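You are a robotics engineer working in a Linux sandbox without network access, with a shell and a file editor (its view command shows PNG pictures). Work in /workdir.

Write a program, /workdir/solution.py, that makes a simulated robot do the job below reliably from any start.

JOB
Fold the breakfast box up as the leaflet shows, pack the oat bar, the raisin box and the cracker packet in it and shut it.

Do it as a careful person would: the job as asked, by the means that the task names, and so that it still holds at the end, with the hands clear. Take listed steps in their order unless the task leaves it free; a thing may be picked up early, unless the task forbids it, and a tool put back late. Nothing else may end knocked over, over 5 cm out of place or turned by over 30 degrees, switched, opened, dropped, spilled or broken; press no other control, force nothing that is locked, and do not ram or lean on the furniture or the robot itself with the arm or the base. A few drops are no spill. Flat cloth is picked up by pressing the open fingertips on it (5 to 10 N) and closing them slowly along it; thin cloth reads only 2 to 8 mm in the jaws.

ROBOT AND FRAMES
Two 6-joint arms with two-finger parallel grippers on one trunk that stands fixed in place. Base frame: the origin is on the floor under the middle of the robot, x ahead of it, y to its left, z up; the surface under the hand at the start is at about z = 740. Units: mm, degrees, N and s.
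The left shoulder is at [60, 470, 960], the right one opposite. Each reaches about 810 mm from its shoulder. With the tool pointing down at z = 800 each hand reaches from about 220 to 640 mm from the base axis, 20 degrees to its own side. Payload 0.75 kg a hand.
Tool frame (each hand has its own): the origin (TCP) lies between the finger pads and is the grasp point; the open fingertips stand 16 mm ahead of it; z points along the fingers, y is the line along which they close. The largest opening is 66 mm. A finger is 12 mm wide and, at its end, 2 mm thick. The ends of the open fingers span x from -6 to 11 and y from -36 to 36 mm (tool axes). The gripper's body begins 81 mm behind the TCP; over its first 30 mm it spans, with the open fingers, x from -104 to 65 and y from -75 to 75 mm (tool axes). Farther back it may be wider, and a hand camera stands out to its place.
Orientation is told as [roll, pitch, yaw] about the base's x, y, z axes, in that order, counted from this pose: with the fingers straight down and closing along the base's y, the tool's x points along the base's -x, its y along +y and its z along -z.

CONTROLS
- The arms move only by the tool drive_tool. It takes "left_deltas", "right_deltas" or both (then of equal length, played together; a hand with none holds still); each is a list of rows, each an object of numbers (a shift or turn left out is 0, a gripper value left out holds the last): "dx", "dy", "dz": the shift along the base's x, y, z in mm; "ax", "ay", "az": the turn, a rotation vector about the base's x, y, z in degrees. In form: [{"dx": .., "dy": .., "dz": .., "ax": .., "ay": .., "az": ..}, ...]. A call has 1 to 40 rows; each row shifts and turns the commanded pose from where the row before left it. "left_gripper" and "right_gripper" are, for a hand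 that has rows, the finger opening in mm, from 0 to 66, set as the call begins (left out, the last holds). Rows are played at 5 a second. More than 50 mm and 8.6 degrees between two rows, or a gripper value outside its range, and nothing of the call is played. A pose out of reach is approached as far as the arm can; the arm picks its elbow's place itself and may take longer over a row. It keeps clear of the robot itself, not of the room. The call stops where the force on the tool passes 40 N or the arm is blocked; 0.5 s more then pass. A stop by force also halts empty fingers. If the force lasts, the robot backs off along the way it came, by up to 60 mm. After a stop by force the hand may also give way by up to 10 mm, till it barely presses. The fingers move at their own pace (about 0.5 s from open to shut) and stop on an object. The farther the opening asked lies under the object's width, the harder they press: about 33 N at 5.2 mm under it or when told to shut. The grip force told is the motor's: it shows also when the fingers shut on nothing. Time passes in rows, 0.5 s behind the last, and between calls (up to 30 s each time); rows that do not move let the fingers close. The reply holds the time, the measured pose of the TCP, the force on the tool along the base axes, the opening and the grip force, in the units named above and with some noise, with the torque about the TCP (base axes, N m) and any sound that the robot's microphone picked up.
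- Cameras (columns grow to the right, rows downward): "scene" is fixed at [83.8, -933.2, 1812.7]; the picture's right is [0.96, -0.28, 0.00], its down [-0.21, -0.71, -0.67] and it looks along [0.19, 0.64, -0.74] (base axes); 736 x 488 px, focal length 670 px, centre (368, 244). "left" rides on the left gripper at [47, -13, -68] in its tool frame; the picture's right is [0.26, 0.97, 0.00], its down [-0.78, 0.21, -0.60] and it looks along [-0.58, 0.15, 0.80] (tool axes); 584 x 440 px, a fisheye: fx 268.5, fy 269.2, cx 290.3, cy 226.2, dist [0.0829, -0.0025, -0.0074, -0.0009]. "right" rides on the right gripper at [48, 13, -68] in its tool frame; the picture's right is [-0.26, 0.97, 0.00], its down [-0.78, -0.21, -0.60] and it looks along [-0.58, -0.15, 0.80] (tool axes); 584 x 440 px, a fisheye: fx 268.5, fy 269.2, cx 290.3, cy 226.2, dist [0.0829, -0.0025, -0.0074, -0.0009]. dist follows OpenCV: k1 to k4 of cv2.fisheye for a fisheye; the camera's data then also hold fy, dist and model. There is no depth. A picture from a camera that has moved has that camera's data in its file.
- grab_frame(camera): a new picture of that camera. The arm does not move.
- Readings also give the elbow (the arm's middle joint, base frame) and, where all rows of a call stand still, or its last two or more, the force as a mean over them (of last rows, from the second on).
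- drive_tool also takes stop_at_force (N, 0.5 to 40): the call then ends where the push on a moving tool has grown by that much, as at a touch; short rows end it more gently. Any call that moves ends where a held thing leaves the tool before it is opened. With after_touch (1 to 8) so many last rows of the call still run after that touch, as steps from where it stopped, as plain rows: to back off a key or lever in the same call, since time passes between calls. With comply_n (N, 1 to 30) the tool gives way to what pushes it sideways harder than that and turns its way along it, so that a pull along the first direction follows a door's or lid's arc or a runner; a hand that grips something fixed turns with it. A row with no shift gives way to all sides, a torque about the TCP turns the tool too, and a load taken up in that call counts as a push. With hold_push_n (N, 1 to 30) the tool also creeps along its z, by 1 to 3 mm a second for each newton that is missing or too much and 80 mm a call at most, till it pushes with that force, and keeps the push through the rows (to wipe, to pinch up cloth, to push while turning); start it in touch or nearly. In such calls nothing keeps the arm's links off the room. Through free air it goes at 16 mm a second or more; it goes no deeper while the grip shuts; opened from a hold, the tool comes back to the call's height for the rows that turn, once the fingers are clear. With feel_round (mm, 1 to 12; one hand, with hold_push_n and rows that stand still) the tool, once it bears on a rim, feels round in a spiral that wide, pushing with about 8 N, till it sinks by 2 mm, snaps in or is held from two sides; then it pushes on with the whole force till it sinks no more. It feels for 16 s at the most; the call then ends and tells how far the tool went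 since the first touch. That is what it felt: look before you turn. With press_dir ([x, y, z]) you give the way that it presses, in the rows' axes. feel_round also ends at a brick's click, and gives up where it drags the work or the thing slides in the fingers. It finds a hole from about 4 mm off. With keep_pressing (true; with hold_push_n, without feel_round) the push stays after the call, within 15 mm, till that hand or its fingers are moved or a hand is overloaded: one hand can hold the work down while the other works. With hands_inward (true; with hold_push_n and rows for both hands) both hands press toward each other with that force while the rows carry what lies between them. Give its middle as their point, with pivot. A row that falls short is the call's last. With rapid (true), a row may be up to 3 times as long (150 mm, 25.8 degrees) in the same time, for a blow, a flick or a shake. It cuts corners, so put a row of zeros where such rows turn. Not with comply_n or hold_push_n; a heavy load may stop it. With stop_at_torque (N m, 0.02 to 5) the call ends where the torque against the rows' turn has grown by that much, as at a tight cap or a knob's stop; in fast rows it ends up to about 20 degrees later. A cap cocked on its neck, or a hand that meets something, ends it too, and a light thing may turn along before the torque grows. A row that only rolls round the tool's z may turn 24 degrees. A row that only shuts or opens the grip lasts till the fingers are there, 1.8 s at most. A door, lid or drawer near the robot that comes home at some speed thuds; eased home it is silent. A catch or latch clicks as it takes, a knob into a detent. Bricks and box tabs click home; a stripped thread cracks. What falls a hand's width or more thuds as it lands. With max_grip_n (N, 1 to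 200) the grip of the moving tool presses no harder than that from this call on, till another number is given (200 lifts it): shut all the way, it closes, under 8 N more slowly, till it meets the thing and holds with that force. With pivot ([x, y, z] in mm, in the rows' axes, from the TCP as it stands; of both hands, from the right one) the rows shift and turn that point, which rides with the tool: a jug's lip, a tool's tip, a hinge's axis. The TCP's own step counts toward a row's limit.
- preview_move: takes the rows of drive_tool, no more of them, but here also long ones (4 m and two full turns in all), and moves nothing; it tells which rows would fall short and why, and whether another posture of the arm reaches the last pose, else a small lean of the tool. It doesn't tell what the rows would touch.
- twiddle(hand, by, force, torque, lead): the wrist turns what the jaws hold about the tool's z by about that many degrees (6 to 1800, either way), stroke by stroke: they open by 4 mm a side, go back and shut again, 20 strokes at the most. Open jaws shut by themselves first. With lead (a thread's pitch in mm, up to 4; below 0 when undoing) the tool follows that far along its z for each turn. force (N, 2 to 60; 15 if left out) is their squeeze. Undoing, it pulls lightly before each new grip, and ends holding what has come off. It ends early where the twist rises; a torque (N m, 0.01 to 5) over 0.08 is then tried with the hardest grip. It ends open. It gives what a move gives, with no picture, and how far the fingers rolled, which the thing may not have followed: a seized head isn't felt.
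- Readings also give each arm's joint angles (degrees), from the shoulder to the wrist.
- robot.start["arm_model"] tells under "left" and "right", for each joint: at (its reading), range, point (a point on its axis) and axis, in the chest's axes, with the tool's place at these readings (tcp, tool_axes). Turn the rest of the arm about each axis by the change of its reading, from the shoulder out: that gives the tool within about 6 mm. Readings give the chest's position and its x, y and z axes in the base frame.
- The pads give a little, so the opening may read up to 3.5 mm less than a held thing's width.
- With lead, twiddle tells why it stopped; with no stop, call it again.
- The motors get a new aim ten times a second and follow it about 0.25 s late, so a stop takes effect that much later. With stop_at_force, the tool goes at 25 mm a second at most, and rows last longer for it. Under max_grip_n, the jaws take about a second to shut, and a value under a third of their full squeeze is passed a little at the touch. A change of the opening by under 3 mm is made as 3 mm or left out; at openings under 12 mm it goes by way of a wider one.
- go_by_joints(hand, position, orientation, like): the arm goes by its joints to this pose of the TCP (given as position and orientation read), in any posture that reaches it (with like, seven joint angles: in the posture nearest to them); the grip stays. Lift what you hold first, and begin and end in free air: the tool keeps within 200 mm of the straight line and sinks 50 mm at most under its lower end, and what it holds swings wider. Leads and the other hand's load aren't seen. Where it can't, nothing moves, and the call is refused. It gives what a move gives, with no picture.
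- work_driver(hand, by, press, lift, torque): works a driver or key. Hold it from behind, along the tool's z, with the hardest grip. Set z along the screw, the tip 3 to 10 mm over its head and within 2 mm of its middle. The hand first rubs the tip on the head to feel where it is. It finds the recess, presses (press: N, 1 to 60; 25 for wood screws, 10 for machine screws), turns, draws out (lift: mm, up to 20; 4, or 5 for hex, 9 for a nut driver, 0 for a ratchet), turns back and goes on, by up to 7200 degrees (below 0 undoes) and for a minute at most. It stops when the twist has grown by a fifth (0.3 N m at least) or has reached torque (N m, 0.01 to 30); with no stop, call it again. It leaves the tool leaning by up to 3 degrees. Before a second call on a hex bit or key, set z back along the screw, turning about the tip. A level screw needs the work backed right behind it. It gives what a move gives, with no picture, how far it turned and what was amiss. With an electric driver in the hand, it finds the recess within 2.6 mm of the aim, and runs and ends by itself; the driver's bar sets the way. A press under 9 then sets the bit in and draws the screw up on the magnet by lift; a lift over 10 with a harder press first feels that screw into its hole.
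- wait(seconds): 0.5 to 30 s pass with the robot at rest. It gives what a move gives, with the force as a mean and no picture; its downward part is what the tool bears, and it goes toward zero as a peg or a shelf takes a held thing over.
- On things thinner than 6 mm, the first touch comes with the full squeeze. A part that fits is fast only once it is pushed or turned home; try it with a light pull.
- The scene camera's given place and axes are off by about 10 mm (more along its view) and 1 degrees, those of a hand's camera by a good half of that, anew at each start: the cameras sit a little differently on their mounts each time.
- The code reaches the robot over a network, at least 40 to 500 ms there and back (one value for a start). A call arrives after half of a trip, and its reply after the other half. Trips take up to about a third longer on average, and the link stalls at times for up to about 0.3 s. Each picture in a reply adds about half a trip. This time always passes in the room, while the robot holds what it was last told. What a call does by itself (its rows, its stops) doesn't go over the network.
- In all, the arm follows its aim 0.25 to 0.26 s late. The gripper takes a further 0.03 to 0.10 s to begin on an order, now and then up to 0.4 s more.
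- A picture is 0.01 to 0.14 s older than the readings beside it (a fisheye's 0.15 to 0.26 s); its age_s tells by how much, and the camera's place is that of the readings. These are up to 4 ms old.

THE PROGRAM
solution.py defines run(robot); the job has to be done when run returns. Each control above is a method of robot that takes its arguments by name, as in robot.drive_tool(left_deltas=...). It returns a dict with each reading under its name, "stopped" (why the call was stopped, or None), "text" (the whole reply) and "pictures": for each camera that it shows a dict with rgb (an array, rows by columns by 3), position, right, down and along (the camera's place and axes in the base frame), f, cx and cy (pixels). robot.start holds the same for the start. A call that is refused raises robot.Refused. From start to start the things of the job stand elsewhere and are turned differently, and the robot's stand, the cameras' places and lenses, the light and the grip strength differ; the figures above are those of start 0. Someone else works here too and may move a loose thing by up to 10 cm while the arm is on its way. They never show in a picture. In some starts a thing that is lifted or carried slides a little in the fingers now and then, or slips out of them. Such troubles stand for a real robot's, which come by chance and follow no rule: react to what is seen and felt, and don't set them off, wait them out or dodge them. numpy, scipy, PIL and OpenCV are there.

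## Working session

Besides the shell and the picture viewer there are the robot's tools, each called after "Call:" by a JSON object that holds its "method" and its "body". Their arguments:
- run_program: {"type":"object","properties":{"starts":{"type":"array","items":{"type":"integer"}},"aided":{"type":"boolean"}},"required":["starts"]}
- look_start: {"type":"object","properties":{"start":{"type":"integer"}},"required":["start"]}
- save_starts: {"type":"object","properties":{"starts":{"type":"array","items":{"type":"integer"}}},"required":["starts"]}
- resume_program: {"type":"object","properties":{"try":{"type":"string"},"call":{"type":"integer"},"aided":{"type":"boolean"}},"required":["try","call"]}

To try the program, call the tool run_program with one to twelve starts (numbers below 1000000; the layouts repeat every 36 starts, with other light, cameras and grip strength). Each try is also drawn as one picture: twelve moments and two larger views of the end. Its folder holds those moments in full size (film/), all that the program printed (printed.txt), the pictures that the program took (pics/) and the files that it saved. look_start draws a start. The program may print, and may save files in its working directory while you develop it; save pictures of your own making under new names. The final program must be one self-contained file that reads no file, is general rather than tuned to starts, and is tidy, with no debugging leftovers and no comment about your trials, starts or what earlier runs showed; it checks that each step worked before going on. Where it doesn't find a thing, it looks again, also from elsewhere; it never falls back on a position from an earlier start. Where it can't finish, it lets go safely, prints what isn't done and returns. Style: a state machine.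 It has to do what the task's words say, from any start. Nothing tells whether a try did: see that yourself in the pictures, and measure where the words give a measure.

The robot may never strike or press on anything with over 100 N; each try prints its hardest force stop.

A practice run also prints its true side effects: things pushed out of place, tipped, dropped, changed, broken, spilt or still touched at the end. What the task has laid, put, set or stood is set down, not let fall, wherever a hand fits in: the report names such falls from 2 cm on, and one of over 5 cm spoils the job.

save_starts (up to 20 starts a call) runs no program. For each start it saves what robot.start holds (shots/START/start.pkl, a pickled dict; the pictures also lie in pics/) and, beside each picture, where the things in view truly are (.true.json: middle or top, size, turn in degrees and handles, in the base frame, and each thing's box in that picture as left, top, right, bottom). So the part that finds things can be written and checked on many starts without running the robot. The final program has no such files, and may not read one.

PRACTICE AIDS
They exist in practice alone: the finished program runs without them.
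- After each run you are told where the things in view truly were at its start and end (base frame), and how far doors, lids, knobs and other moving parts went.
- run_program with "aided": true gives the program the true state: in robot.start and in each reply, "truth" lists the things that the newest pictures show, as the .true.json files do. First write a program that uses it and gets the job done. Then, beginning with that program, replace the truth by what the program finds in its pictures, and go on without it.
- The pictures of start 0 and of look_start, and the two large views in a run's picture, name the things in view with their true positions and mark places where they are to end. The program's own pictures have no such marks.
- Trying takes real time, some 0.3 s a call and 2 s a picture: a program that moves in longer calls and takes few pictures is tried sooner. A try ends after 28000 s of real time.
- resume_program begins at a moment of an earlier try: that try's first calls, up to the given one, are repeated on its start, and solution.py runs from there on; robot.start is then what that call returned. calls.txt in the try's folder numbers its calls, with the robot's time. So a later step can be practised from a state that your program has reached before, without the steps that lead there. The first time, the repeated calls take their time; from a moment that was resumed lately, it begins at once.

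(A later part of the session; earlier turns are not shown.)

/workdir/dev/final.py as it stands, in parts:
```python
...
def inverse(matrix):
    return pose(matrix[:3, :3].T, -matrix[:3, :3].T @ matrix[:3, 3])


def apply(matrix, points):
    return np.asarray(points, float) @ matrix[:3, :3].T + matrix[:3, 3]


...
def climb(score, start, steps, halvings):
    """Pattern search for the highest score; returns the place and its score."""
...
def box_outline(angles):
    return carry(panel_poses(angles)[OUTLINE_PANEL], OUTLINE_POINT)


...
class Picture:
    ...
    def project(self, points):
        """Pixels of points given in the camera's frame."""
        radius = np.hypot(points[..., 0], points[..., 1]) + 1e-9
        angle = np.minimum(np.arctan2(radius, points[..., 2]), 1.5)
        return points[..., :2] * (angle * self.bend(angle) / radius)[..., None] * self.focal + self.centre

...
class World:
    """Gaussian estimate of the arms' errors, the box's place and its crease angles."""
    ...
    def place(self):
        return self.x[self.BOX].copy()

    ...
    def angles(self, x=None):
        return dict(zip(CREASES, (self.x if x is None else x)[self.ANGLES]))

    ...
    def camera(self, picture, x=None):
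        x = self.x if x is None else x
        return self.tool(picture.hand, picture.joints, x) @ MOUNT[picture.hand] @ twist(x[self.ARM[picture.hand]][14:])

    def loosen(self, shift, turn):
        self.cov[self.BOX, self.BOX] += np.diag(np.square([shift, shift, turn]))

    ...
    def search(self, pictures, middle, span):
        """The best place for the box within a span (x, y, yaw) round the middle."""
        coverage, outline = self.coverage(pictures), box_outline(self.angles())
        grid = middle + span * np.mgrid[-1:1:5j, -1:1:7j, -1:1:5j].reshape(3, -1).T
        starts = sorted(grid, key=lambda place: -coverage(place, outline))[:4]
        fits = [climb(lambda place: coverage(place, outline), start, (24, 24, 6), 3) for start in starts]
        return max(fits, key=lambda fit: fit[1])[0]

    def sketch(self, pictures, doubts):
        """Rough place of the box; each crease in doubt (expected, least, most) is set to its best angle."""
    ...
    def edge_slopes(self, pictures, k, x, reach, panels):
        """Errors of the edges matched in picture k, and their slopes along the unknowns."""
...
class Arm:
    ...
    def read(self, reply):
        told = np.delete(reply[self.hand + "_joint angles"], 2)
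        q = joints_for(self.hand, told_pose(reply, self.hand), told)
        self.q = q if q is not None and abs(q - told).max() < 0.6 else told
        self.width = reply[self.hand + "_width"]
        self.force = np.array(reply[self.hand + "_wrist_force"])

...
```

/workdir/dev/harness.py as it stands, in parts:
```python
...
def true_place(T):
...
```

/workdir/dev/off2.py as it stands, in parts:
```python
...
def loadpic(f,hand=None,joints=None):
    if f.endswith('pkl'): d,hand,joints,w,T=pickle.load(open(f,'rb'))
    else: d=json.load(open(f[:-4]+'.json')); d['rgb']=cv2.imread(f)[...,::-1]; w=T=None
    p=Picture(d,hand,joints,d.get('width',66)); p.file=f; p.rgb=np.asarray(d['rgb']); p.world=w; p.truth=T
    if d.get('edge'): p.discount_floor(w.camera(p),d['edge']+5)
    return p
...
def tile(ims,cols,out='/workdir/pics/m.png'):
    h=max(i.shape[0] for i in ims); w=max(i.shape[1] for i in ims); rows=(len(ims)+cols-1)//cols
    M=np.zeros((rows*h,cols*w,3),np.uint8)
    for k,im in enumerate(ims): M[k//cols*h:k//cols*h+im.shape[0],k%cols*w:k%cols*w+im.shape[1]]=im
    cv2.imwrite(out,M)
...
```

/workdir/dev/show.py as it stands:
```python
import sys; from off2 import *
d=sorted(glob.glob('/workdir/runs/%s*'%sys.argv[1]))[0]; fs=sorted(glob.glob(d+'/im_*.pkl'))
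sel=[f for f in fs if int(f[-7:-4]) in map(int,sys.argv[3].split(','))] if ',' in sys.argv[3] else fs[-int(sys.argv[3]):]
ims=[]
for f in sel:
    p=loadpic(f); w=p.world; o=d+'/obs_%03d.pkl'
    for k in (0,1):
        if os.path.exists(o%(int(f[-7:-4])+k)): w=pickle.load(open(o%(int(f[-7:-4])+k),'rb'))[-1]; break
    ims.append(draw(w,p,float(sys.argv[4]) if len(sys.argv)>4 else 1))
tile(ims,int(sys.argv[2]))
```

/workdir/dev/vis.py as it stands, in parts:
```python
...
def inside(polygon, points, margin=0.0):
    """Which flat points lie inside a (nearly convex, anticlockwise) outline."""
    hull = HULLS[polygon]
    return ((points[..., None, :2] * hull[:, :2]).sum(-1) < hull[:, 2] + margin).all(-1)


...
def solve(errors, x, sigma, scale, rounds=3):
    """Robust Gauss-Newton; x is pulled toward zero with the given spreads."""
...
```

```bash
cd /workdir; grep -A40 '> shut_lid' runs/117_start25/log.txt | cut -c1-220; bash dev/C.sh 117 | tail -8
```

```text
  > shut_lid
    shut_lid:5 613 l [-2.6 132 55] e [-2.6 2.3 -0.3] F [2, 0, 4] w0 back=20.3 lid=-1.3 tuck=57.4 387.0 160.0
    shut_lid:7 615 l [-0.5 107 30] e [-0.4 0.4 -0.3] F [-5, 2, 4] w0 back=20.3 lid=-1.3 tuck=57.4 387.0 160.0
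    shut_lid:9 616 r [-1.2 -394 58] e [-1.3 0.2 2.0] F [-2, -1, 3] w0 back=20.3 lid=-1.3 tuck=57.4 387.0 160.0
    shut_lid:10 617 r [-0.0 -322 54] e [-0.0 -0.5 0.0] F [-6, -2, 3] w0 back=20.3 lid=-1.3 tuck=57.4 387.0 160.0
    shut_lid:11 618 r [0.5 -146 224] e [0.5 -1.0 0.4] F [-6, -8, -1] w0 back=20.3 lid=7.2 tuck=57.4 387.0 160.0
    shut_lid:12 619 r [2.4 -129 147] e [2.5 -2.4 -0.2] F [-3, -5, 3] w0 back=76.4 lid=7.1 tuck=57.4 387.0 161.0
    shut_lid:18 620 r [3.0 -66 146] e [3.0 -1.2 3.1] F [-7, -10, 2] w0 back=90.5 lid=19.5 tuck=57.4 387.0 163.0
    shut_lid:18 621 r [4.1 -32 123] e [4.0 -2.1 3.3] F [-5, -10, 4] w0 back=90.5 lid=42.5 tuck=57.4 387.0 163.0
    shut_lid:18 622 r [2.6 -9.5 84] e [2.6 -2.3 1.7] F [-6, -10, 4] w0 back=90.5 lid=70.6 tuck=57.4 387.0 163.0
    shut_lid:20 623 l [0.3 149 136] e [0.2 -1.4 1.5] F [1, 0, -6] w0 back=90.5 lid=71.0 tuck=57.4 387.0 163.0
    shut_lid:21 624 l [0.9 88 108] e [0.9 1.0 0.7] F [1, -1, 3] w50 back=90.5 lid=71.1 tuck=57.4 387.0 163.0
    shut_lid:22 625 l [1.4 88 93] e [1.4 0.7 0.3] F [-1, 2, 3] w50 back=90.5 lid=74.0 tuck=57.4 387.0 163.0
    shut_lid:23 626 r [1.8 -124 35] e [1.8 1.1 3.1] F [-4, -7, 4] w0 back=90.0 lid=74.8 tuck=57.3 386.0 163.0
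    shut_lid:25 627 r [-0.6 -104 37] e [-0.6 2.2 4.9] F [-6, -8, 4] w0 back=90.1 lid=74.7 tuck=57.3 386.0 163.0
    shut_lid:26 628 l [3.0 66 80] e [3.0 2.1 0.2] F [-8, 6, 3] w50 back=87.7 lid=77.8 tuck=98.5 387.0 162.0
    shut_lid:28 629 l [1.8 69 67] e [1.7 0.6 -0.3] F [2, 1, 4] w50 back=87.5 lid=82.4 tuck=94.7 386.0 162.0
    shut_lid:29 630 l [-0.5 91 70] e [-0.5 -1.7 -0.2] F [-7, 3, 2] w50 back=86.8 lid=86.5 tuck=90.3 386.0 166.0
    shut_lid:30 631 l [-4.9 95 45] e [-4.6 2.0 -5.2] F [0, 0, 11] w49 back=87.5 lid=94.5 tuck=85.3 386.0 166.0
    shut_lid:31 632 l [-0.4 92 110] e [-0.4 -1.1 -0.5] F [2, -1, -5] w50 r [0.7 -139 51] e [0.7 0.4 0.7] F [8, 8, -7] w0 back=87.5 lid=94.4 tuck=85.3 386.0 167.0
SHUT 632
  survey 635 t1116 [387 173 0.2] err [0.6 5.9 1.2]  0/0 back 90/87.5 lid 88/94.4 tuck 59/85.3 fs 95/(89.8)
PRINT The box is folded, packed and shut.
END 635 t 1116.4
  !!Setback at the side walls: the box has been moved let_go (191 ERR[1.3 18.3 -0.5] nfe -32/0 nbe -21/0) nip:n:s (201 nfe -32/0 nbe -21/0) move_box drag_blank (211 ERR[1.2 16.8 -0.6] nfe -32/0 nbe -21/0) move_box drag_blank let_go 
  !!Gave up (setbacks at the side walls: 3 tries). Not done: the side walls, the ears, t END 217 t 356.0
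== 117_start24
move_packet:c:p move_packet:r:b (49 ERR[5.9 0.2 0.2]) move_box drag_blank (59 ERR[4.4 0.6 0.2]) move_box drag_blank (69 ERR[4.3 0.2 0.1]) (87 ERR[6.8 3.3 0.2]) nip:n:s (98 ERR[6.9 3.5 0.3]) nip:n:s (109 ERR[7.1 3.8 0.3]) nip:n:s (120 ERR[6.9 4.1 0.2]) move_box drag_blank (130 ERR[7.1 3.7 0.2]) sweep:n:s (160 ERR[6.9 4.0 0.4]) move_box (172 ERR[6.8 4.0 0.4]) nip:f:s (184 ERR[7.2 4.0 0.3]) nip:f:s (196 ERR[7.7 3.6 0.4]) move_box (208 ERR[7.3 3.9 0.4]) sweep:f:s (242 ERR[7.7 3.8 0.4]) ear:f:f:b:e (260 ERR[7.4 3.5 0.4]) ear:f:f:f:e (278 ERR[7.2 3.6 0.4]) move_box (290 ERR[7.4 3.6 0.3]) ear:n:n:b:e (308 ERR[6.7 3.5 0.4]) ear:n:n:f:e (326 ERR[6.5 3.6 0.4]) move_box (338 ERR[6.8 3.0 0.4]) nip:i (349 ERR[6.7 1.8 0.4] inner 11) break_wall_top (369 ERR[7.0 1.9 0.3] front 30) lock_front "381 heard: click, click" (387 ERR[6.7 1.7 0.3] front 90 top 71/80 inner 99) move_box (405 ERR[5.4 2.7 0.5]) break_back_wall (421 ERR[5.1 1.5 0.3] lid -1) raise_back_wall (433 ERR[5.5 1.7 0.6] lid -1) start_wing:n (450 ERR[6.0 2.1 0.2] lid -2 nw 17) wing:n sweep:n:w (480 ERR[5.9 2.1 0.4] lid -1 nw 90) start_wing:f (497 ERR[5.5 1.9 0.2] lid -2 nw 90 fw 16) wing:f sweep:f:w (533 ERR[5.0 2.3 0.5] lid -1 nw 90 fw 100) tuck (548 ERR[6.2 3.0 0.6] lid -1 tuck 57 fw 100) move_packet:o:b nudge_packet:o:b (559 ERR[5.5 2.0 0.7] fw 100) move_packet:o:b (580 ERR[5.9 2.0 0.7] fw 100) move_packet:r:b (598 ERR[6.3 1.7 0.6] lid -1 fw 100) move_packet:c:p (616 ERR[6.4 1.6 0.7] lid -1 fw 100) shut_lid (639 ERR[3.2 2.7 0.4] lid 94 tuck 65/85 fw 100) 
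  !!The box is folded, packed and shut. END 639 t 1395.0
== 117_start25
move_packet:o:b move_packet:r:b (49) move_box drag_blank (59) (77 ERR[1.8 4.9 0.5]) nip:n:s (89 ERR[1.4 4.9 0.4]) nip:n:s (100 ERR[1.4 5.3 0.6]) sweep:n:s (129 ERR[1.0 5.3 0.6]) move_box (141 ERR[1.1 5.1 0.5]) nip:f:s (153 ERR[1.7 5.3 0.6]) nip:f:s (165 ERR[1.6 5.0 0.4]) move_box (177 ERR[1.3 5.2 0.6]) sweep:f:s (211 ERR[1.3 5.5 0.6]) move_box (223 ERR[1.6 5.5 0.5]) ear:f:f:b:e (241 ERR[1.6 5.2 0.5]) ear:f:f:f:e (259 ERR[1.2 5.1 0.6]) move_box (271 ERR[1.5 5.5 0.6]) ear:n:n:b:e (289 ERR[1.6 5.3 0.5]) ear:n:n:f:e (307 ERR[1.2 4.5 0.6]) move_box (319 ERR[1.3 4.4 0.6]) nip:i (330 ERR[1.4 4.1 0.6] inner 9) break_wall_top (350 ERR[0.7 3.9 0.7] front 29) lock_front "366 heard: click, click" (372 ERR[1.1 4.2 0.6] front 90 top 92/80 inner 99) move_packet:c:p move_box (411 ERR[0.0 4.6 0.5]) break_back_wall (427 ERR[-0.3 4.3 0.5] lid -2) raise_back_wall (439 ERR[-0.4 4.5 0.7] lid -1) start_wing:n (456 ERR[-0.1 4.8 0.5] lid -1 nw 17) wing:n sweep:n:w (486 ERR[-0.9 3.8 0.7] lid -1 nw 89) start_wing:f (503 ERR[-0.0 4.6 0.8] lid -2 nw 89 fw 16) wing:f sweep:f:w (539 ERR[-1.9 4.9 0.5] lid -1 fw 97) tuck (556 ERR[-1.0 4.6 0.3] lid -1 tuck 57) move_packet:o:b (574 ERR[-1.3 3.7 0.2] tuck 57) move_packet:r:b (594 ERR[-1.0 4.0 0.2] tuck 57) move_packet:c:p (612 ERR[-1.2 4.0 0.3] tuck 57) shut_lid (635 ERR[0.6 5.9 1.2] lid 94 tuck 59/85) 
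  !!The box is folded, packed and shut. END 635 t 1116.4
```

```bash
cd /workdir/dev; ls ../runs/117_start23 | grep -E 'im_|obs_' | tr '\n' ' ' | cut -c1-900; python3 show.py 117_start23 4 2,3,5,6,8,9,11,12 0.8; cat off2.py
```

```text
im_002.pkl im_003.pkl im_005.pkl im_006.pkl im_008.pkl im_009.pkl im_011.pkl im_012.pkl im_014.pkl im_016.pkl im_018.pkl im_021.pkl im_031.pkl im_033.pkl im_036.pkl im_046.pkl im_048.pkl im_056.pkl im_059.pkl im_062.pkl im_072.pkl im_074.pkl im_075.pkl im_077.pkl im_084.pkl im_085.pkl im_087.pkl im_094.pkl im_095.pkl im_097.pkl im_098.pkl im_100.pkl im_101.pkl im_103.pkl im_104.pkl im_106.pkl im_107.pkl im_109.pkl im_110.pkl im_112.pkl im_113.pkl im_115.pkl im_121.pkl im_122.pkl im_130.pkl im_131.pkl im_133.pkl im_142.pkl im_143.pkl im_145.pkl im_153.pkl im_154.pkl im_156.pkl im_163.pkl im_164.pkl im_166.pkl im_172.pkl im_173.pkl im_181.pkl im_182.pkl im_184.pkl im_190.pkl im_191.pkl im_200.pkl im_201.pkl im_203.pkl im_210.pkl im_211.pkl im_213.pkl obs_002.pkl obs_003.pkl obs_005.pkl obs_006.pkl obs_008.pkl obs_009.pkl obs_011.pkl obs_012.pkl obs_075.pkl obs_085.pkl obs_095.pkl obs_097.p
from harness import *
import glob
def loadpic(f,hand=None,joints=None):
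    if f.endswith('pkl'): d,hand,joints,w,T=pickle.load(open(f,'rb'))
    else: d=json.load(open(f[:-4]+'.json')); d['rgb']=cv2.imread(f)[...,::-1]; w=T=None
    p=Picture(d,hand,joints,d.get('width',66)); p.file=f; p.rgb=np.asarray(d['rgb']); p.world=w; p.truth=T
    if d.get('edge'): p.discount_floor(w.camera(p),d['edge']+5)
    return p
def evid(p): return cv2.resize(cv2.cvtColor((p.card*127+128).astype(np.uint8),cv2.COLOR_GRAY2BGR),None,fx=2,fy=2)[::-1,::-1]
def tile(ims,cols,out='/workdir/pics/m.png'):
    h=max(i.shape[0] for i in ims); w=max(i.shape[1] for i in ims); rows=(len(ims)+cols-1)//cols
    M=np.zeros((rows*h,cols*w,3),np.uint8)
    for k,im in enumerate(ims): M[k//cols*h:k//cols*h+im.shape[0],k%cols*w:k%cols*w+im.shape[1]]=im
    cv2.imwrite(out,M)
def draw(w,p,scale=1):
    im=cv2.resize(p.rgb[...,::-1].copy(),None,fx=scale,fy=scale,interpolation=cv2.INTER_CUBIC if scale>1 else cv2.INTER_AREA)
    px=p.project(apply(inverse(w.camera(p))@w.box(),box_outline(w.angles())))
    for o in np.split(px,OUTLINE_STARTS): cv2.polylines(im,[np.round(((o+.5)*scale-.5)*16).astype(np.int32)],True,(255,0,0),1,cv2.LINE_AA,4)
    im=im[::-1,::-1].copy(); cv2.putText(im,os.path.basename(p.file)[:-4],(3,14),0,0.5,(0,255,255),1); return im
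np.set_printoptions(precision=1,suppress=True,linewidth=200)
```

View /workdir/pics/m.png

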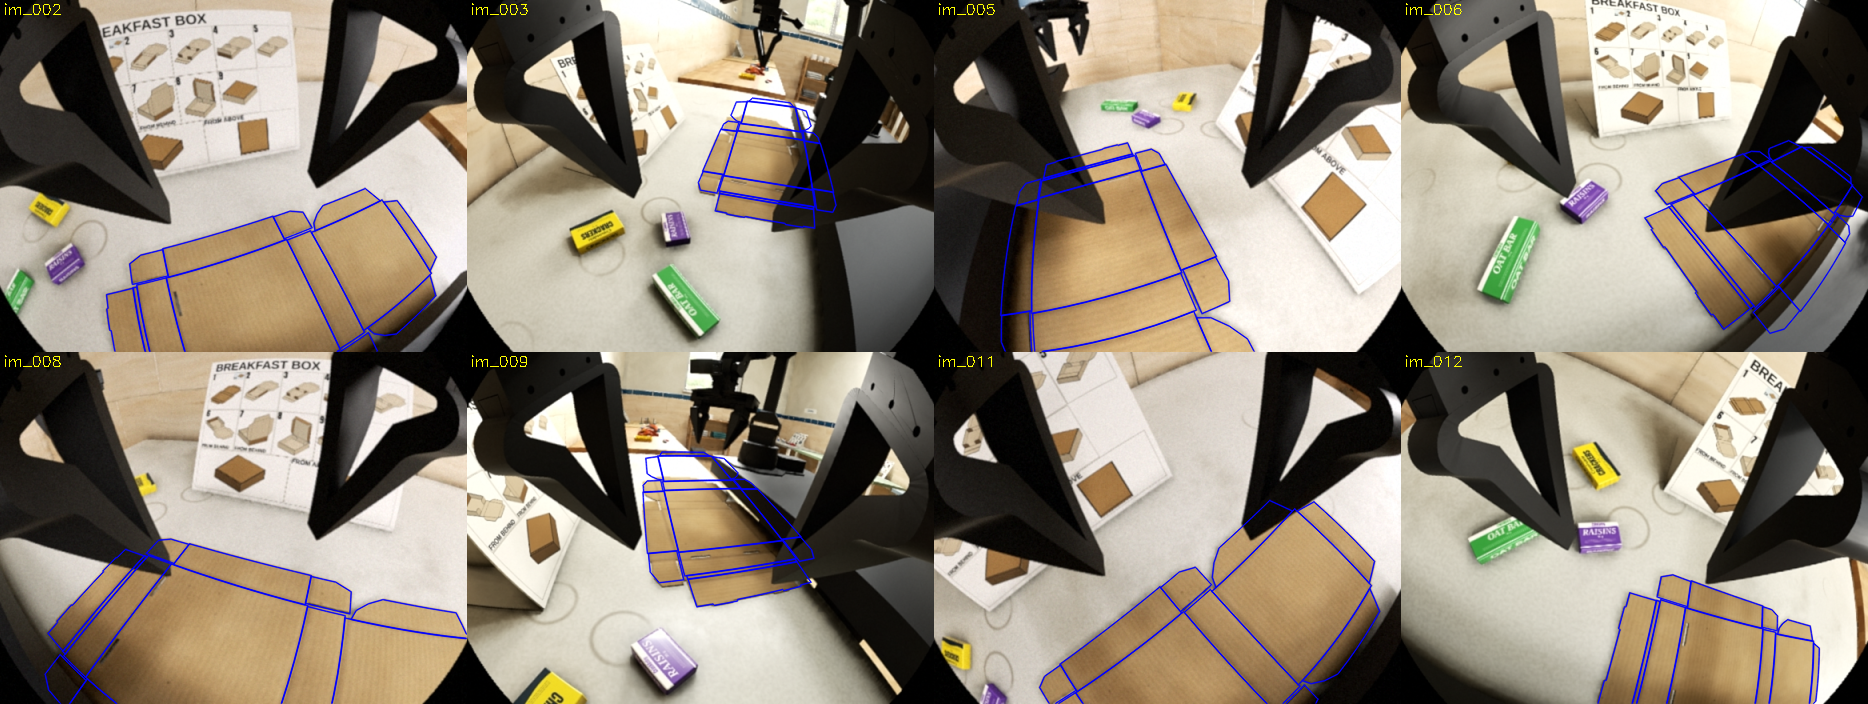

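```bash
cd /workdir/dev; python3 show.py 117_start23 4 94,95,97,98,100,101,103,104,106,107,109,110,112,113,115,121 0.8
```

```text
(no output)
```

View /workdir/pics/m.png

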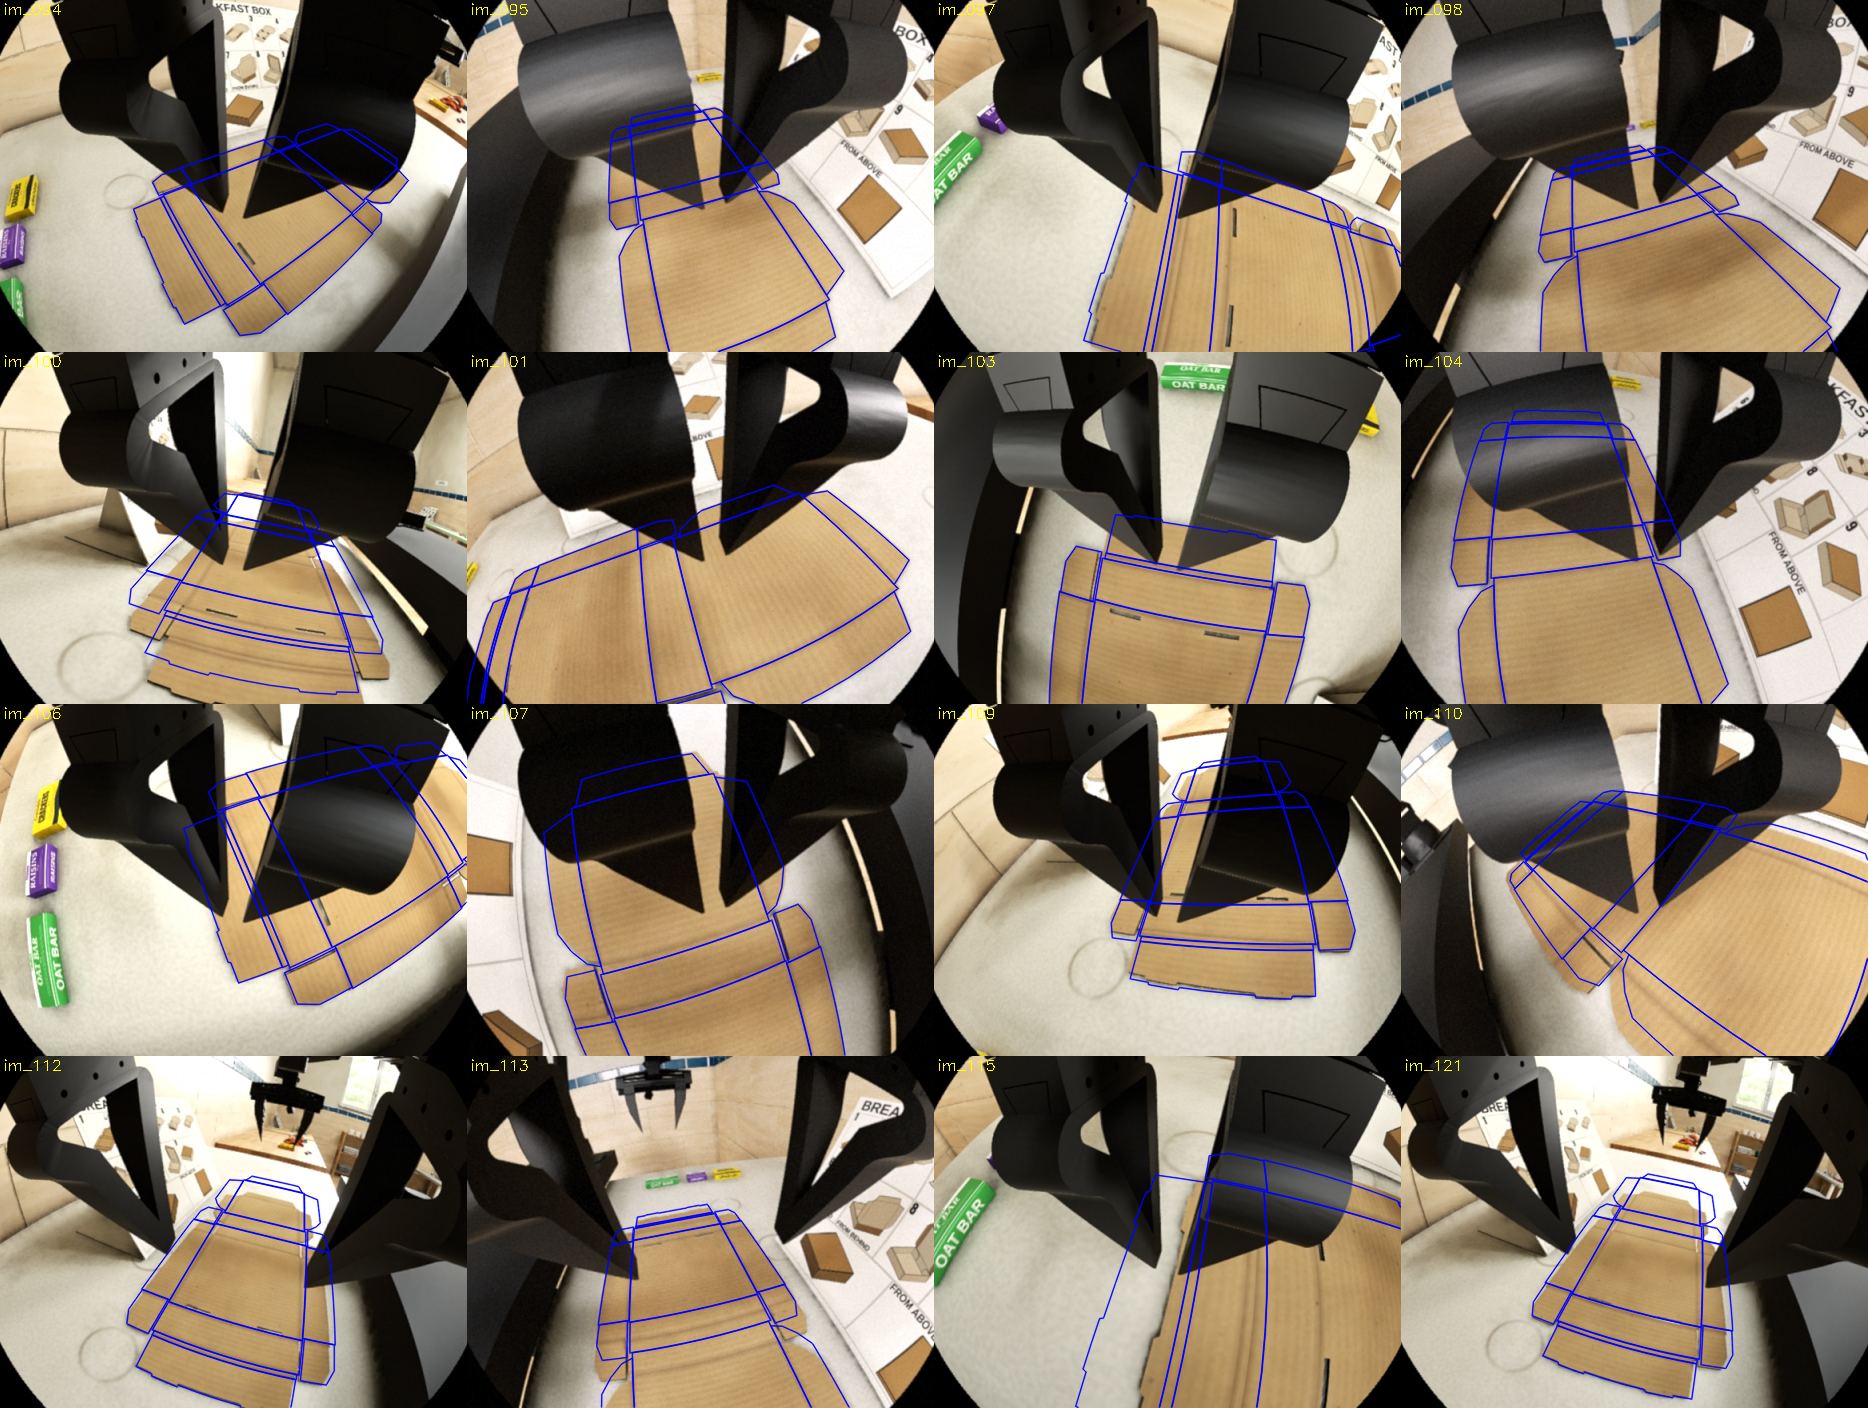

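```bash
cd /workdir; python3 - <<'EOF'
import glob,os,re
best={}
for d in sorted(glob.glob('runs/*')):
    if os.path.exists(d+'/obs_002.pkl') and os.path.exists(d+'/log.txt'):
        L=open(d+'/log.txt').read()
        if 'SIDE_WALLS' in L and 'FIND_BOX 0' in L: best[int(d.split('start')[1])]=d
print(best)
EOF
df -h /workdir | tail -1; du -sh runs
```

```text
{1: 'runs/104_start1', 5: 'runs/104_start5', 7: 'runs/104_start7', 8: 'runs/111_start8', 9: 'runs/099_start9', 0: 'runs/096_start0', 2: 'runs/096_start2', 4: 'runs/096_start4', 6: 'runs/113_start6', 11: 'runs/104_start11', 13: 'runs/113_start13', 14: 'runs/099_start14', 17: 'runs/099_start17', 10: 'runs/111_start10', 12: 'runs/111_start12', 15: 'runs/111_start15', 16: 'runs/111_start16', 18: 'runs/111_start18', 19: 'runs/111_start19', 23: 'runs/117_start23', 24: 'runs/117_start24', 25: 'runs/117_start25'}
/dev/vda        252G  8.9G   73G  11% /
7.2G	runs
```

```bash
cd /workdir/dev; cat > t50.py <<'EOF'
# replay of the calibration phase
import sys; from off2 import *
import pickle,copy
RUNS={1: 'runs/104_start1', 5: 'runs/104_start5', 7: 'runs/104_start7', 8: 'runs/111_start8', 9: 'runs/099_start9', 0: 'runs/096_start0', 2: 'runs/096_start2', 4: 'runs/096_start4', 6: 'runs/113_start6', 11: 'runs/104_start11', 13: 'runs/113_start13', 14: 'runs/099_start14', 17: 'runs/099_start17', 10: 'runs/111_start10', 12: 'runs/111_start12', 15: 'runs/111_start15', 16: 'runs/111_start16', 18: 'runs/111_start18', 19: 'runs/111_start19', 23: 'runs/117_start23', 24: 'runs/117_start24', 25: 'runs/117_start25'}
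def load(s):
    d='/workdir/'+RUNS[s]; L=open(d+'/log.txt').read()
    end=int(re.search(r'SIDE_WALLS (\d+)',L)[1]); first=int(re.search(r'MAKE_ROOM (\d+)',L)[1]); seq=[]
    for f in sorted(glob.glob(d+'/obs_*.pkl')):
        n=int(f[-7:-4]); before,ps,doubts,panels,T,after=pickle.load(open(f,'rb'))
        pics=[loadpic(d+'/'+os.path.basename(p[0])) for p in ps]
        kind='find' if n<=first else 'survey' if n>end else 'blank' if len(ps)==2 else 'gauge'
        seq.append(dict(n=n,kind=kind,pics=pics,true=true_place(T),before=before,after=after))
        if kind=='survey': break
    return seq
if __name__=='__main__':
    for s in sorted(RUNS):
        seq=load(s); w=seq[-1]['after']
        print(s,len(seq),'L',w.x[6:12],w.x[17:20],'R',w.x[26:32],w.x[37:40],'err',w.place()-seq[-1]['true'])
EOF
python3 t50.py
```

```text
0 21 L [ 0.1  0.1 -0.5 -0.8  1.5  1.7] [-1.1  0.1  0.1] R [-1.4 -0.  -0.1  4.9  0.4  1.8] [0.4 0.1 0.2] err [-0.5  6.   0.1]
1 22 L [ 0.7  0.4 -0.  -2.9  1.   3.1] [-0.1  0.7  0.4] R [ 0.1 -0.  -0.5  0.5  0.1  3.6] [0.3 0.1 0.2] err [-0.4  5.   0.3]
2 22 L [ 0.8  0.1 -0.1 -3.4  0.3  1.4] [ 0.7  0.1 -0. ] R [ 0.6  0.4 -0.4 -1.8  0.5 -0.8] [-0.1  0.5  0.4] err [1.3 5.4 0.1]
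4 21 L [-0.  -0.1 -0.2 -0.1  0.2 -2.3] [ 0.2 -0.   0.2] R [-0.3  0.3  0.   1.3 -0.5  1.9] [-0.4 -0.4 -0.3] err [1.3 3.6 0.1]
5 22 L [ 0.9 -0.1 -0.2 -2.1 -1.   0.9] [ 0.   0.2 -0.1] R [ 0.4  0.5 -0.5 -2.3  1.6 -0.4] [-0.6 -0.1 -0. ] err [ 0.1  1.4 -0.2]
6 22 L [ 0.1  0.1  0.1  0.5 -1.3  3.9] [-0.1  0.  -0.1] R [-1.5  0.3 -0.6  3.1  2.1 -0.1] [ 0.1  0.  -0.1] err [ 1.7  3.  -0.3]
7 22 L [-0.4 -0.1  0.  -0.1  2.2 -4.7] [ 0.  -0.3 -0.1] R [ 1.   0.4 -0.3 -1.1 -1.2 -0.4] [-0.4  0.5  0.2] err [0.  6.5 0.8]
8 22 L [-0.7  0.2 -0.4  2.  -1.3 -3. ] [-0.2 -0.4 -0.1] R [ 0.4  0.2 -0.2 -0.6 -1.8  1.4] [-0.1  0.1  0.2] err [8.5 3.8 0.3]
9 22 L [-0.1  0.2 -0.4  1.3  0.4 -0.8] [0.3 0.4 0.2] R [-0.   0.1  0.1 -1.4  1.8  2.6] [-0.3  0.2  0.4] err [-1.6 -0.2 -0.4]
10 21 L [ 0.6  0.1 -0.2  0.8 -3.9 -1.7] [-0.4  0.1  0.1] R [-0.8 -0.4  0.9 -0.2 -0.6 -2.6] [0.3 0.4 0.1] err [ 6.6 -2.9 -0.9]
11 22 L [-0.3  0.1 -0.5  0.4 -1.8 -0.7] [-0.   0.2  0.4] R [ 0.4  0.3 -0.3 -1.2 -3.2  0.7] [0.3 0.2 0.3] err [12.9  3.4  0.3]
12 22 L [-0.3 -0.1 -0.1  0.9  0.4 -2.6] [ 0.1 -0.   0.4] R [ 0.5  0.5 -0.6 -0.5  0.1  0.7] [ 0.5  0.  -0.1] err [2.4 4.9 0.1]
13 22 L [ 0.2  0.   0.5 -1.   0.4 -2.6] [-0.3  0.5  0.5] R [ 0.1  0.8 -0.1 -0.3  0.9  1.3] [-0.2  0.  -0. ] err [-2.   5.1  0.3]
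14 22 L [-0.9  0.4 -0.4  2.3 -0.6  1.7] [-0.1  0.  -0.1] R [ 0.6 -0.2 -0.2 -2.4 -1.4  0.6] [-0.2  0.2  0.2] err [ 5.8  1.2 -0. ]
15 22 L [ 0.3 -0.2 -0.4 -1.7 -0.7  3.1] [-0.   0.7  0.2] R [ 0.5  0.2 -0.4 -0.3 -2.4  1.3] [-0.5 -0.2 -0.1] err [7.5 5.9 0.4]
16 22 L [ 0.2 -0.2  0.  -1.  -0.8  1.5] [-0.4  0.5  0.4] R [ 0.   0.4 -0.5 -0.  -0.  -0.1] [0.2 0.1 0. ] err [4. 5. 0.]
17 21 L [ 0.4  0.4  0.  -2.2 -0.1 -1.7] [ 0.8 -0.4 -0.1] R [-2.  -0.3  0.3  7.2  0.3  0.5] [-0.4  0.2  0.3] err [ 0.7  7.9 -0.1]
18 22 L [-0.   0.2 -0.6 -1.6  0.3  6.4] [-0.3  0.4  0.1] R [-0.3  0.2 -0.4  1.9 -2.   0.8] [-0.1  0.2  0.1] err [8.4 6.8 0.5]
19 21 L [-1.   0.4 -0.2  2.5  2.5 -1.2] [-0.1  0.   0.1] R [ 0.5 -0.3 -0.1 -0.4  0.6 -0.6] [ 0.4 -0.5 -0.4] err [-4.4  3.4  0.4]
23 22 L [ 1.2 -1.3  0.4 -1.7 -3.1  3.7] [ 2.9 -0.6 -0.5] R [ 0.2  0.4 -0.7 -3.6  1.1  2.4] [-0.5 -0.1 -0.1] err [-1.2 24.1 -0.3]
24 22 L [-0.3 -0.  -0.5  0.3 -0.2 -2.7] [-0.3  0.   0.2] R [ 0.7  0.6 -0.3 -1.9 -1.5 -1.2] [-0.1  0.7  0.6] err [6.8 3.3 0.2]
25 21 L [ 0.5  0.1 -0.  -2.8  1.   2.7] [-0.   0.4  0. ] R [ 0.5  0.2 -0.4 -0.6 -0.8  1.9] [-0.   0.   0.1] err [1.8 4.9 0.5]
```

```bash
cd /workdir/dev; cat > t51.py <<'EOF'
import sys; from t50 import *
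import multiprocessing as mp
cv2.setNumThreads(1)
def align(w,pictures,place):
    x=w.x.copy(); x[w.BOX]=place; outline=box_outline(w.angles())
    def seen(x): return [apply(inverse(w.camera(p,x))@w.box(x),outline) for p in pictures]
    def pixels(x): return np.vstack([p.project(s) for p,s in zip(pictures,seen(x))])
    here=pixels(x); inside=((here>0)&(here<pictures[0].size)).all(1)
    root=np.linalg.cholesky(w.cov)
    slopes=np.array([(pixels(x+0.01*c)-here)[inside].ravel()/0.01 for c in root.T])
    ways,gains,_=np.linalg.svd(slopes,full_matrices=False); n=6*len(pictures)
    ways,gains=root@ways[:,:n],gains[:n]/np.sqrt(inside.sum())
    z=climb(lambda z: sum(map(card_covered,pictures,seen(x+ways@z)))-PEN*z@z,np.zeros(n),np.minimum(1.5,6/gains),2)[0]
    return x+ways@z
PEN=10
def refine_from(w,pictures,start,reaches):
    count, wobble = len(w.x), np.tile(w.PICTURE_SPREAD, len(pictures))
    prior = np.diag(np.r_[np.zeros(count), wobble ** -2.0]); prior[:count, :count] = np.linalg.inv(w.cov)
    mean = np.r_[w.x, 0 * wobble]; x = np.r_[start,0*wobble]
    for reach in reaches:
        errors, slopes = map(np.concatenate, zip(*[w.edge_slopes(pictures, k, x, reach, NAMES) for k in range(len(pictures))]))
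        step, scale = np.zeros(len(x)), reach / 4
        for _ in range(6):
            weight = 1 / (1 + ((errors + slopes @ step) / scale) ** 2) / max(scale, 1.2) ** 2
            normal = slopes.T @ (slopes * weight[:, None]) + prior
            step = -np.linalg.solve(normal, slopes.T @ (weight * errors) + prior @ (x - mean))
        x = x + step
    agreeing = (np.abs(errors + slopes @ step) < 1.2).sum(); w.fit=(agreeing,len(errors),(x-mean)@prior@(x-mean))
    if agreeing < max(20, 0.6 * len(errors)): return False
    w.x, w.cov = x[:count], np.linalg.inv(normal)[:count, :count]; return True
def obs(w,pics,V):
    place=w.sketch(pics,{}); moved=np.abs(place-w.place())/(1,1,.25)
    if moved.max()>12: w.loosen(moved.max(),moved.max()/4)
    x=w.x.copy(); x[w.BOX]=place
    if V==2: x=align(w,pics,place)
    return refine_from(w,pics,x,(32,20,12,8,5,3,3) if V==1 else (12,8,5,3,3))
def replay(seq,V,delta=None,log=False):
    w=World(); seen=0; bad=0; rng=np.random.default_rng(0); tot=0; chi=0
    for o in seq:
        pics=[copy.copy(p) for p in o['pics']]
        if delta is not None:
            for p in pics: p.joints=p.joints+delta[p.hand]
        if o['kind']=='find' and not seen: w.x[w.BOX]=w.search(pics,np.array([390,-125,0]),(100,160,28))
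        if o['kind']=='blank': w.x[w.BOX]=o['before'].place(); w.loosen(10,3)
        if o['kind']=='survey': w.loosen(10,3)
        ok=obs(w,pics,V if o['kind']!='survey' else 0); seen+=ok; bad+=not ok; tot+=w.fit[0]*ok; chi=max(chi,w.fit[2])
        if log: print(o['n'],o['kind'],pics[0].hand,ok,np.array(w.fit),w.x[6:12],w.x[17:20],w.place()-o['true'])
    return w,bad,tot,chi
def job(a):
    s,Vs,ks=a; seq=load(s); out=[]
    for k in ks:
        base=seq[-1]['after']; rng=np.random.default_rng(100*s+k)
        delta=None if not k else {h: base.x[base.ARM[h]][6:12]-np.r_[rng.normal(size=3)*(1.2,.5,.5),rng.uniform(-1,1,3)*(6,5,5)] for h in HANDS}
        line='%2d/%d'%(s,k)
        for V in Vs:
            t=time.time(); w,bad,tot,chi=replay(seq,V,delta); line+=' | V%d bad %d tot %4d chi %3d err %s'%(V,bad,tot,chi,fmt(w.place()-seq[-1]['true']))
        out.append(line)
    return '\n'.join(out)
if __name__=='__main__':
    if sys.argv[1]=='one':
        replay(load(int(sys.argv[2])),int(sys.argv[3]),log=True)
    else:
        Vs=list(map(int,sys.argv[1].split(','))); ks=list(map(int,sys.argv[2].split(',')))
        with mp.Pool(2) as P:
            for r in P.imap(job,[(s,Vs,ks) for s in sorted(RUNS)]): print(r,flush=True)
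EOF
export OMP_NUM_THREADS=1 OPENBLAS_NUM_THREADS=1; for v in 0 1 2; do echo V$v; time python3 t51.py one 23 $v | grep -v right; done
```

```text
V0
3 find left True [51.  67.   4.4] [ 0.1 -0.4 -0.5 -4.3 -2.  -0.2] [0.1 0.1 0.1] [ 4.3 62.3 -5.8]
6 find left True [47.  52.   2.7] [ 0.2 -0.3 -0.5 -3.  -1.4 -0.1] [0.5 0.5 0.4] [12.5 10.8 -5.1]
9 find left True [60.  88.   4.7] [ 1.3 -0.2 -0.6 -3.6 -1.5  3.7] [0.6 0.4 0.1] [12.2 37.6 -1.9]
12 find left True [123.  124.   21.5] [ 1.3 -0.7 -0.7 -1.9 -2.6  4.6] [ 3.1 -0.1 -0.3] [  3.  -15.4   0.6]
75 blank left True [141.  143.    1.3] [ 1.2 -0.7 -0.6 -1.9 -2.7  4.4] [ 3.2 -0.1 -0.3] [ 7.1 -8.1 -0.3]
85 blank left True [148. 156.  10.] [ 1.6 -0.7 -0.3 -1.9 -3.2  4.9] [ 3.1 -0.2 -0.4] [ 4.9 -9.9  0.3]
95 blank left True [157.  160.    5.2] [ 1.8 -0.7 -0.1 -1.8 -3.6  5.2] [ 3.  -0.3 -0.5] [  3.7 -10.9   0.4]
97 gauge left False [6.  6.  2.6] [ 1.8 -0.7 -0.1 -1.8 -3.6  5.2] [ 3.  -0.3 -0.5] [  3.7 -11.    0.5]
100 gauge left False [13.  13.   2.4] [ 1.8 -0.8  0.1 -1.8 -3.7  4.8] [ 3.  -0.3 -0.5] [ 2.9 -8.2  0.1]
103 gauge left True [57.  59.   3.3] [ 1.8 -1.   0.2 -1.8 -3.4  5.1] [ 2.9 -0.4 -0.6] [ 17.9 -15.4   1.7]
106 gauge left True [35.  43.   3.3] [ 1.7 -1.1  0.3 -1.8 -3.2  4.9] [ 2.9 -0.5 -0.7] [12.4  9.   3.1]
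109 gauge left True [21.  31.   5.6] [ 1.3 -1.4  0.4 -2.  -2.7  4.1] [ 2.8 -0.6 -0.6] [6.8 3.5 1.6]
113 survey left True [101.  116.    2.6] [ 1.2 -1.3  0.4 -1.7 -3.1  3.7] [ 2.9 -0.6 -0.5] [-1.2 24.1 -0.3]
V1
3 find left True [66.  77.   6.7] [ 0.1 -0.3 -0.3 -6.  -1.3  0.1] [0.1 0.2 0.1] [-3.1 86.5 -7.5]
6 find left True [45.  45.   2.2] [ 0.3 -0.  -0.3 -5.2 -1.8  0.6] [0.6 0.3 0.2] [13.9 19.8 -5.7]
9 find left True [65.  85.   8.5] [ 0.2 -0.8 -0.4 -5.2  0.5 -1.2] [0.3 0.2 0.3] [-4.2 62.1 -6.3]
12 find left True [121.  127.   47.8] [-0.  -1.7 -0.5 -3.  -0.7  0.4] [ 4.  -0.3 -0.1] [-1.3 -0.8 -3.5]
75 blank left True [140.  142.    7.7] [-0.2 -1.7 -0.7 -3.3 -0.7  1.8] [ 3.9 -0.2 -0. ] [12.3  0.4 -2.1]
85 blank left True [138.  145.   12.5] [ 0.3 -1.8 -0.5 -3.3 -1.   2.2] [ 3.9 -0.2 -0. ] [14.3 -4.7 -1.4]
95 blank left True [142.  150.    6.1] [ 0.5 -1.8 -0.3 -3.3 -1.3  2.4] [ 3.9 -0.2 -0. ] [14.4 -6.2 -1.5]
97 gauge left False [5.  6.  2.5] [ 0.5 -1.8 -0.3 -3.3 -1.3  2.4] [ 3.9 -0.2 -0. ] [14.4 -6.3 -1.4]
100 gauge left True [32.  40.   8.7] [ 0.5 -1.9 -0.5 -3.1 -1.1  2.3] [ 3.9 -0.2 -0.1] [-31.4  22.7  -9.4]
103 gauge left True [53.  57.   3.1] [ 0.5 -2.  -0.3 -3.2 -0.9  2.3] [ 3.7 -0.5 -0.2] [26.4 -5.2 -1.6]
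106 gauge left False [12.  25.  20.9] [ 0.8 -2.1 -0.4 -3.2 -0.7  2.3] [ 3.8 -0.5 -0.2] [17.4 -7.1 -2.1]
109 gauge left True [23.  30.   0.5] [ 1.  -2.  -0.2 -3.  -1.   2.4] [ 3.8 -0.5 -0.3] [15.  -7.3 -1.9]
113 survey left True [127.  149.    1.7] [ 0.9 -2.  -0.3 -2.9 -1.   2.2] [ 3.8 -0.5 -0.3] [15.7 -1.5 -2.1]
V2
3 find left True [152.  153.    2.2] [-0.1 -0.7 -0.6  3.1 -0.4  0.5] [-0.1 -0.  -0. ] [ -2.6 -15.3  -0.2]
6 find left True [62.  62.   2.4] [-0.9 -0.1 -0.5  3.5 -1.1  0. ] [-0.1  0.   0.1] [ 6.1 -9.3  0.6]
9 find left True [158.  164.    3.5] [-0.8 -0.4  0.2  3.6 -1.2  0.1] [-0.2  0.1  0.1] [ 1.1 -6.7  0.6]
12 find left True [126. 127.   3.] [-0.5 -0.1 -0.   3.3 -1.1  0.2] [-0.7  0.3  0.2] [-1.  -4.9  0.3]
75 blank left True [141.  143.    1.5] [-0.5 -0.1 -0.   3.3 -1.1  0.2] [-0.7  0.3  0.2] [-0.6 -4.7  0.2]
85 blank left True [154.  156.    7.5] [-0.3 -0.1 -0.   3.2 -1.2  0.2] [-0.7  0.3  0.2] [-1.9 -4.1  0.1]
95 blank left True [158.  160.    4.5] [-0.2 -0.1 -0.   3.2 -1.3  0.2] [-0.7  0.3  0.2] [-1.9 -5.  -0. ]
97 gauge left False [ 9.  10.   0.3] [-0.2 -0.1 -0.   3.2 -1.3  0.2] [-0.7  0.3  0.2] [-1.9 -5.1 -0. ]
100 gauge left True [95.  98.   4.2] [-0.5 -0.3 -0.3  3.2 -1.1 -0.3] [-0.7  0.3  0.2] [ 0.1 -4.4 -0.3]
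103 gauge left True [61. 65.  3.] [-0.4 -0.1 -0.5  3.2 -1.1 -0.4] [-0.7  0.3  0.2] [ 1.1 -5.2 -0.4]
106 gauge left True [46.  47.   0.6] [-0.5 -0.2 -0.4  3.2 -1.1 -0.4] [-0.7  0.3  0.2] [ 0.9 -3.8 -0.4]
109 gauge left True [45.  46.   0.2] [-0.5 -0.2 -0.4  3.2 -1.1 -0.4] [-0.7  0.3  0.2] [ 1.2 -3.9 -0.3]
113 survey left True [321.  326.    4.5] [-0.5 -0.1 -0.4  3.2 -1.1 -0.4] [-0.7  0.3  0.3] [ 1.8 -2.8 -0.4]
real	0m3.390s
user	0m3.298s
sys	0m0.092s

real	0m4.325s
user	0m4.254s
sys	0m0.072s

real	0m4.678s
user	0m4.616s
sys	0m0.063s
```

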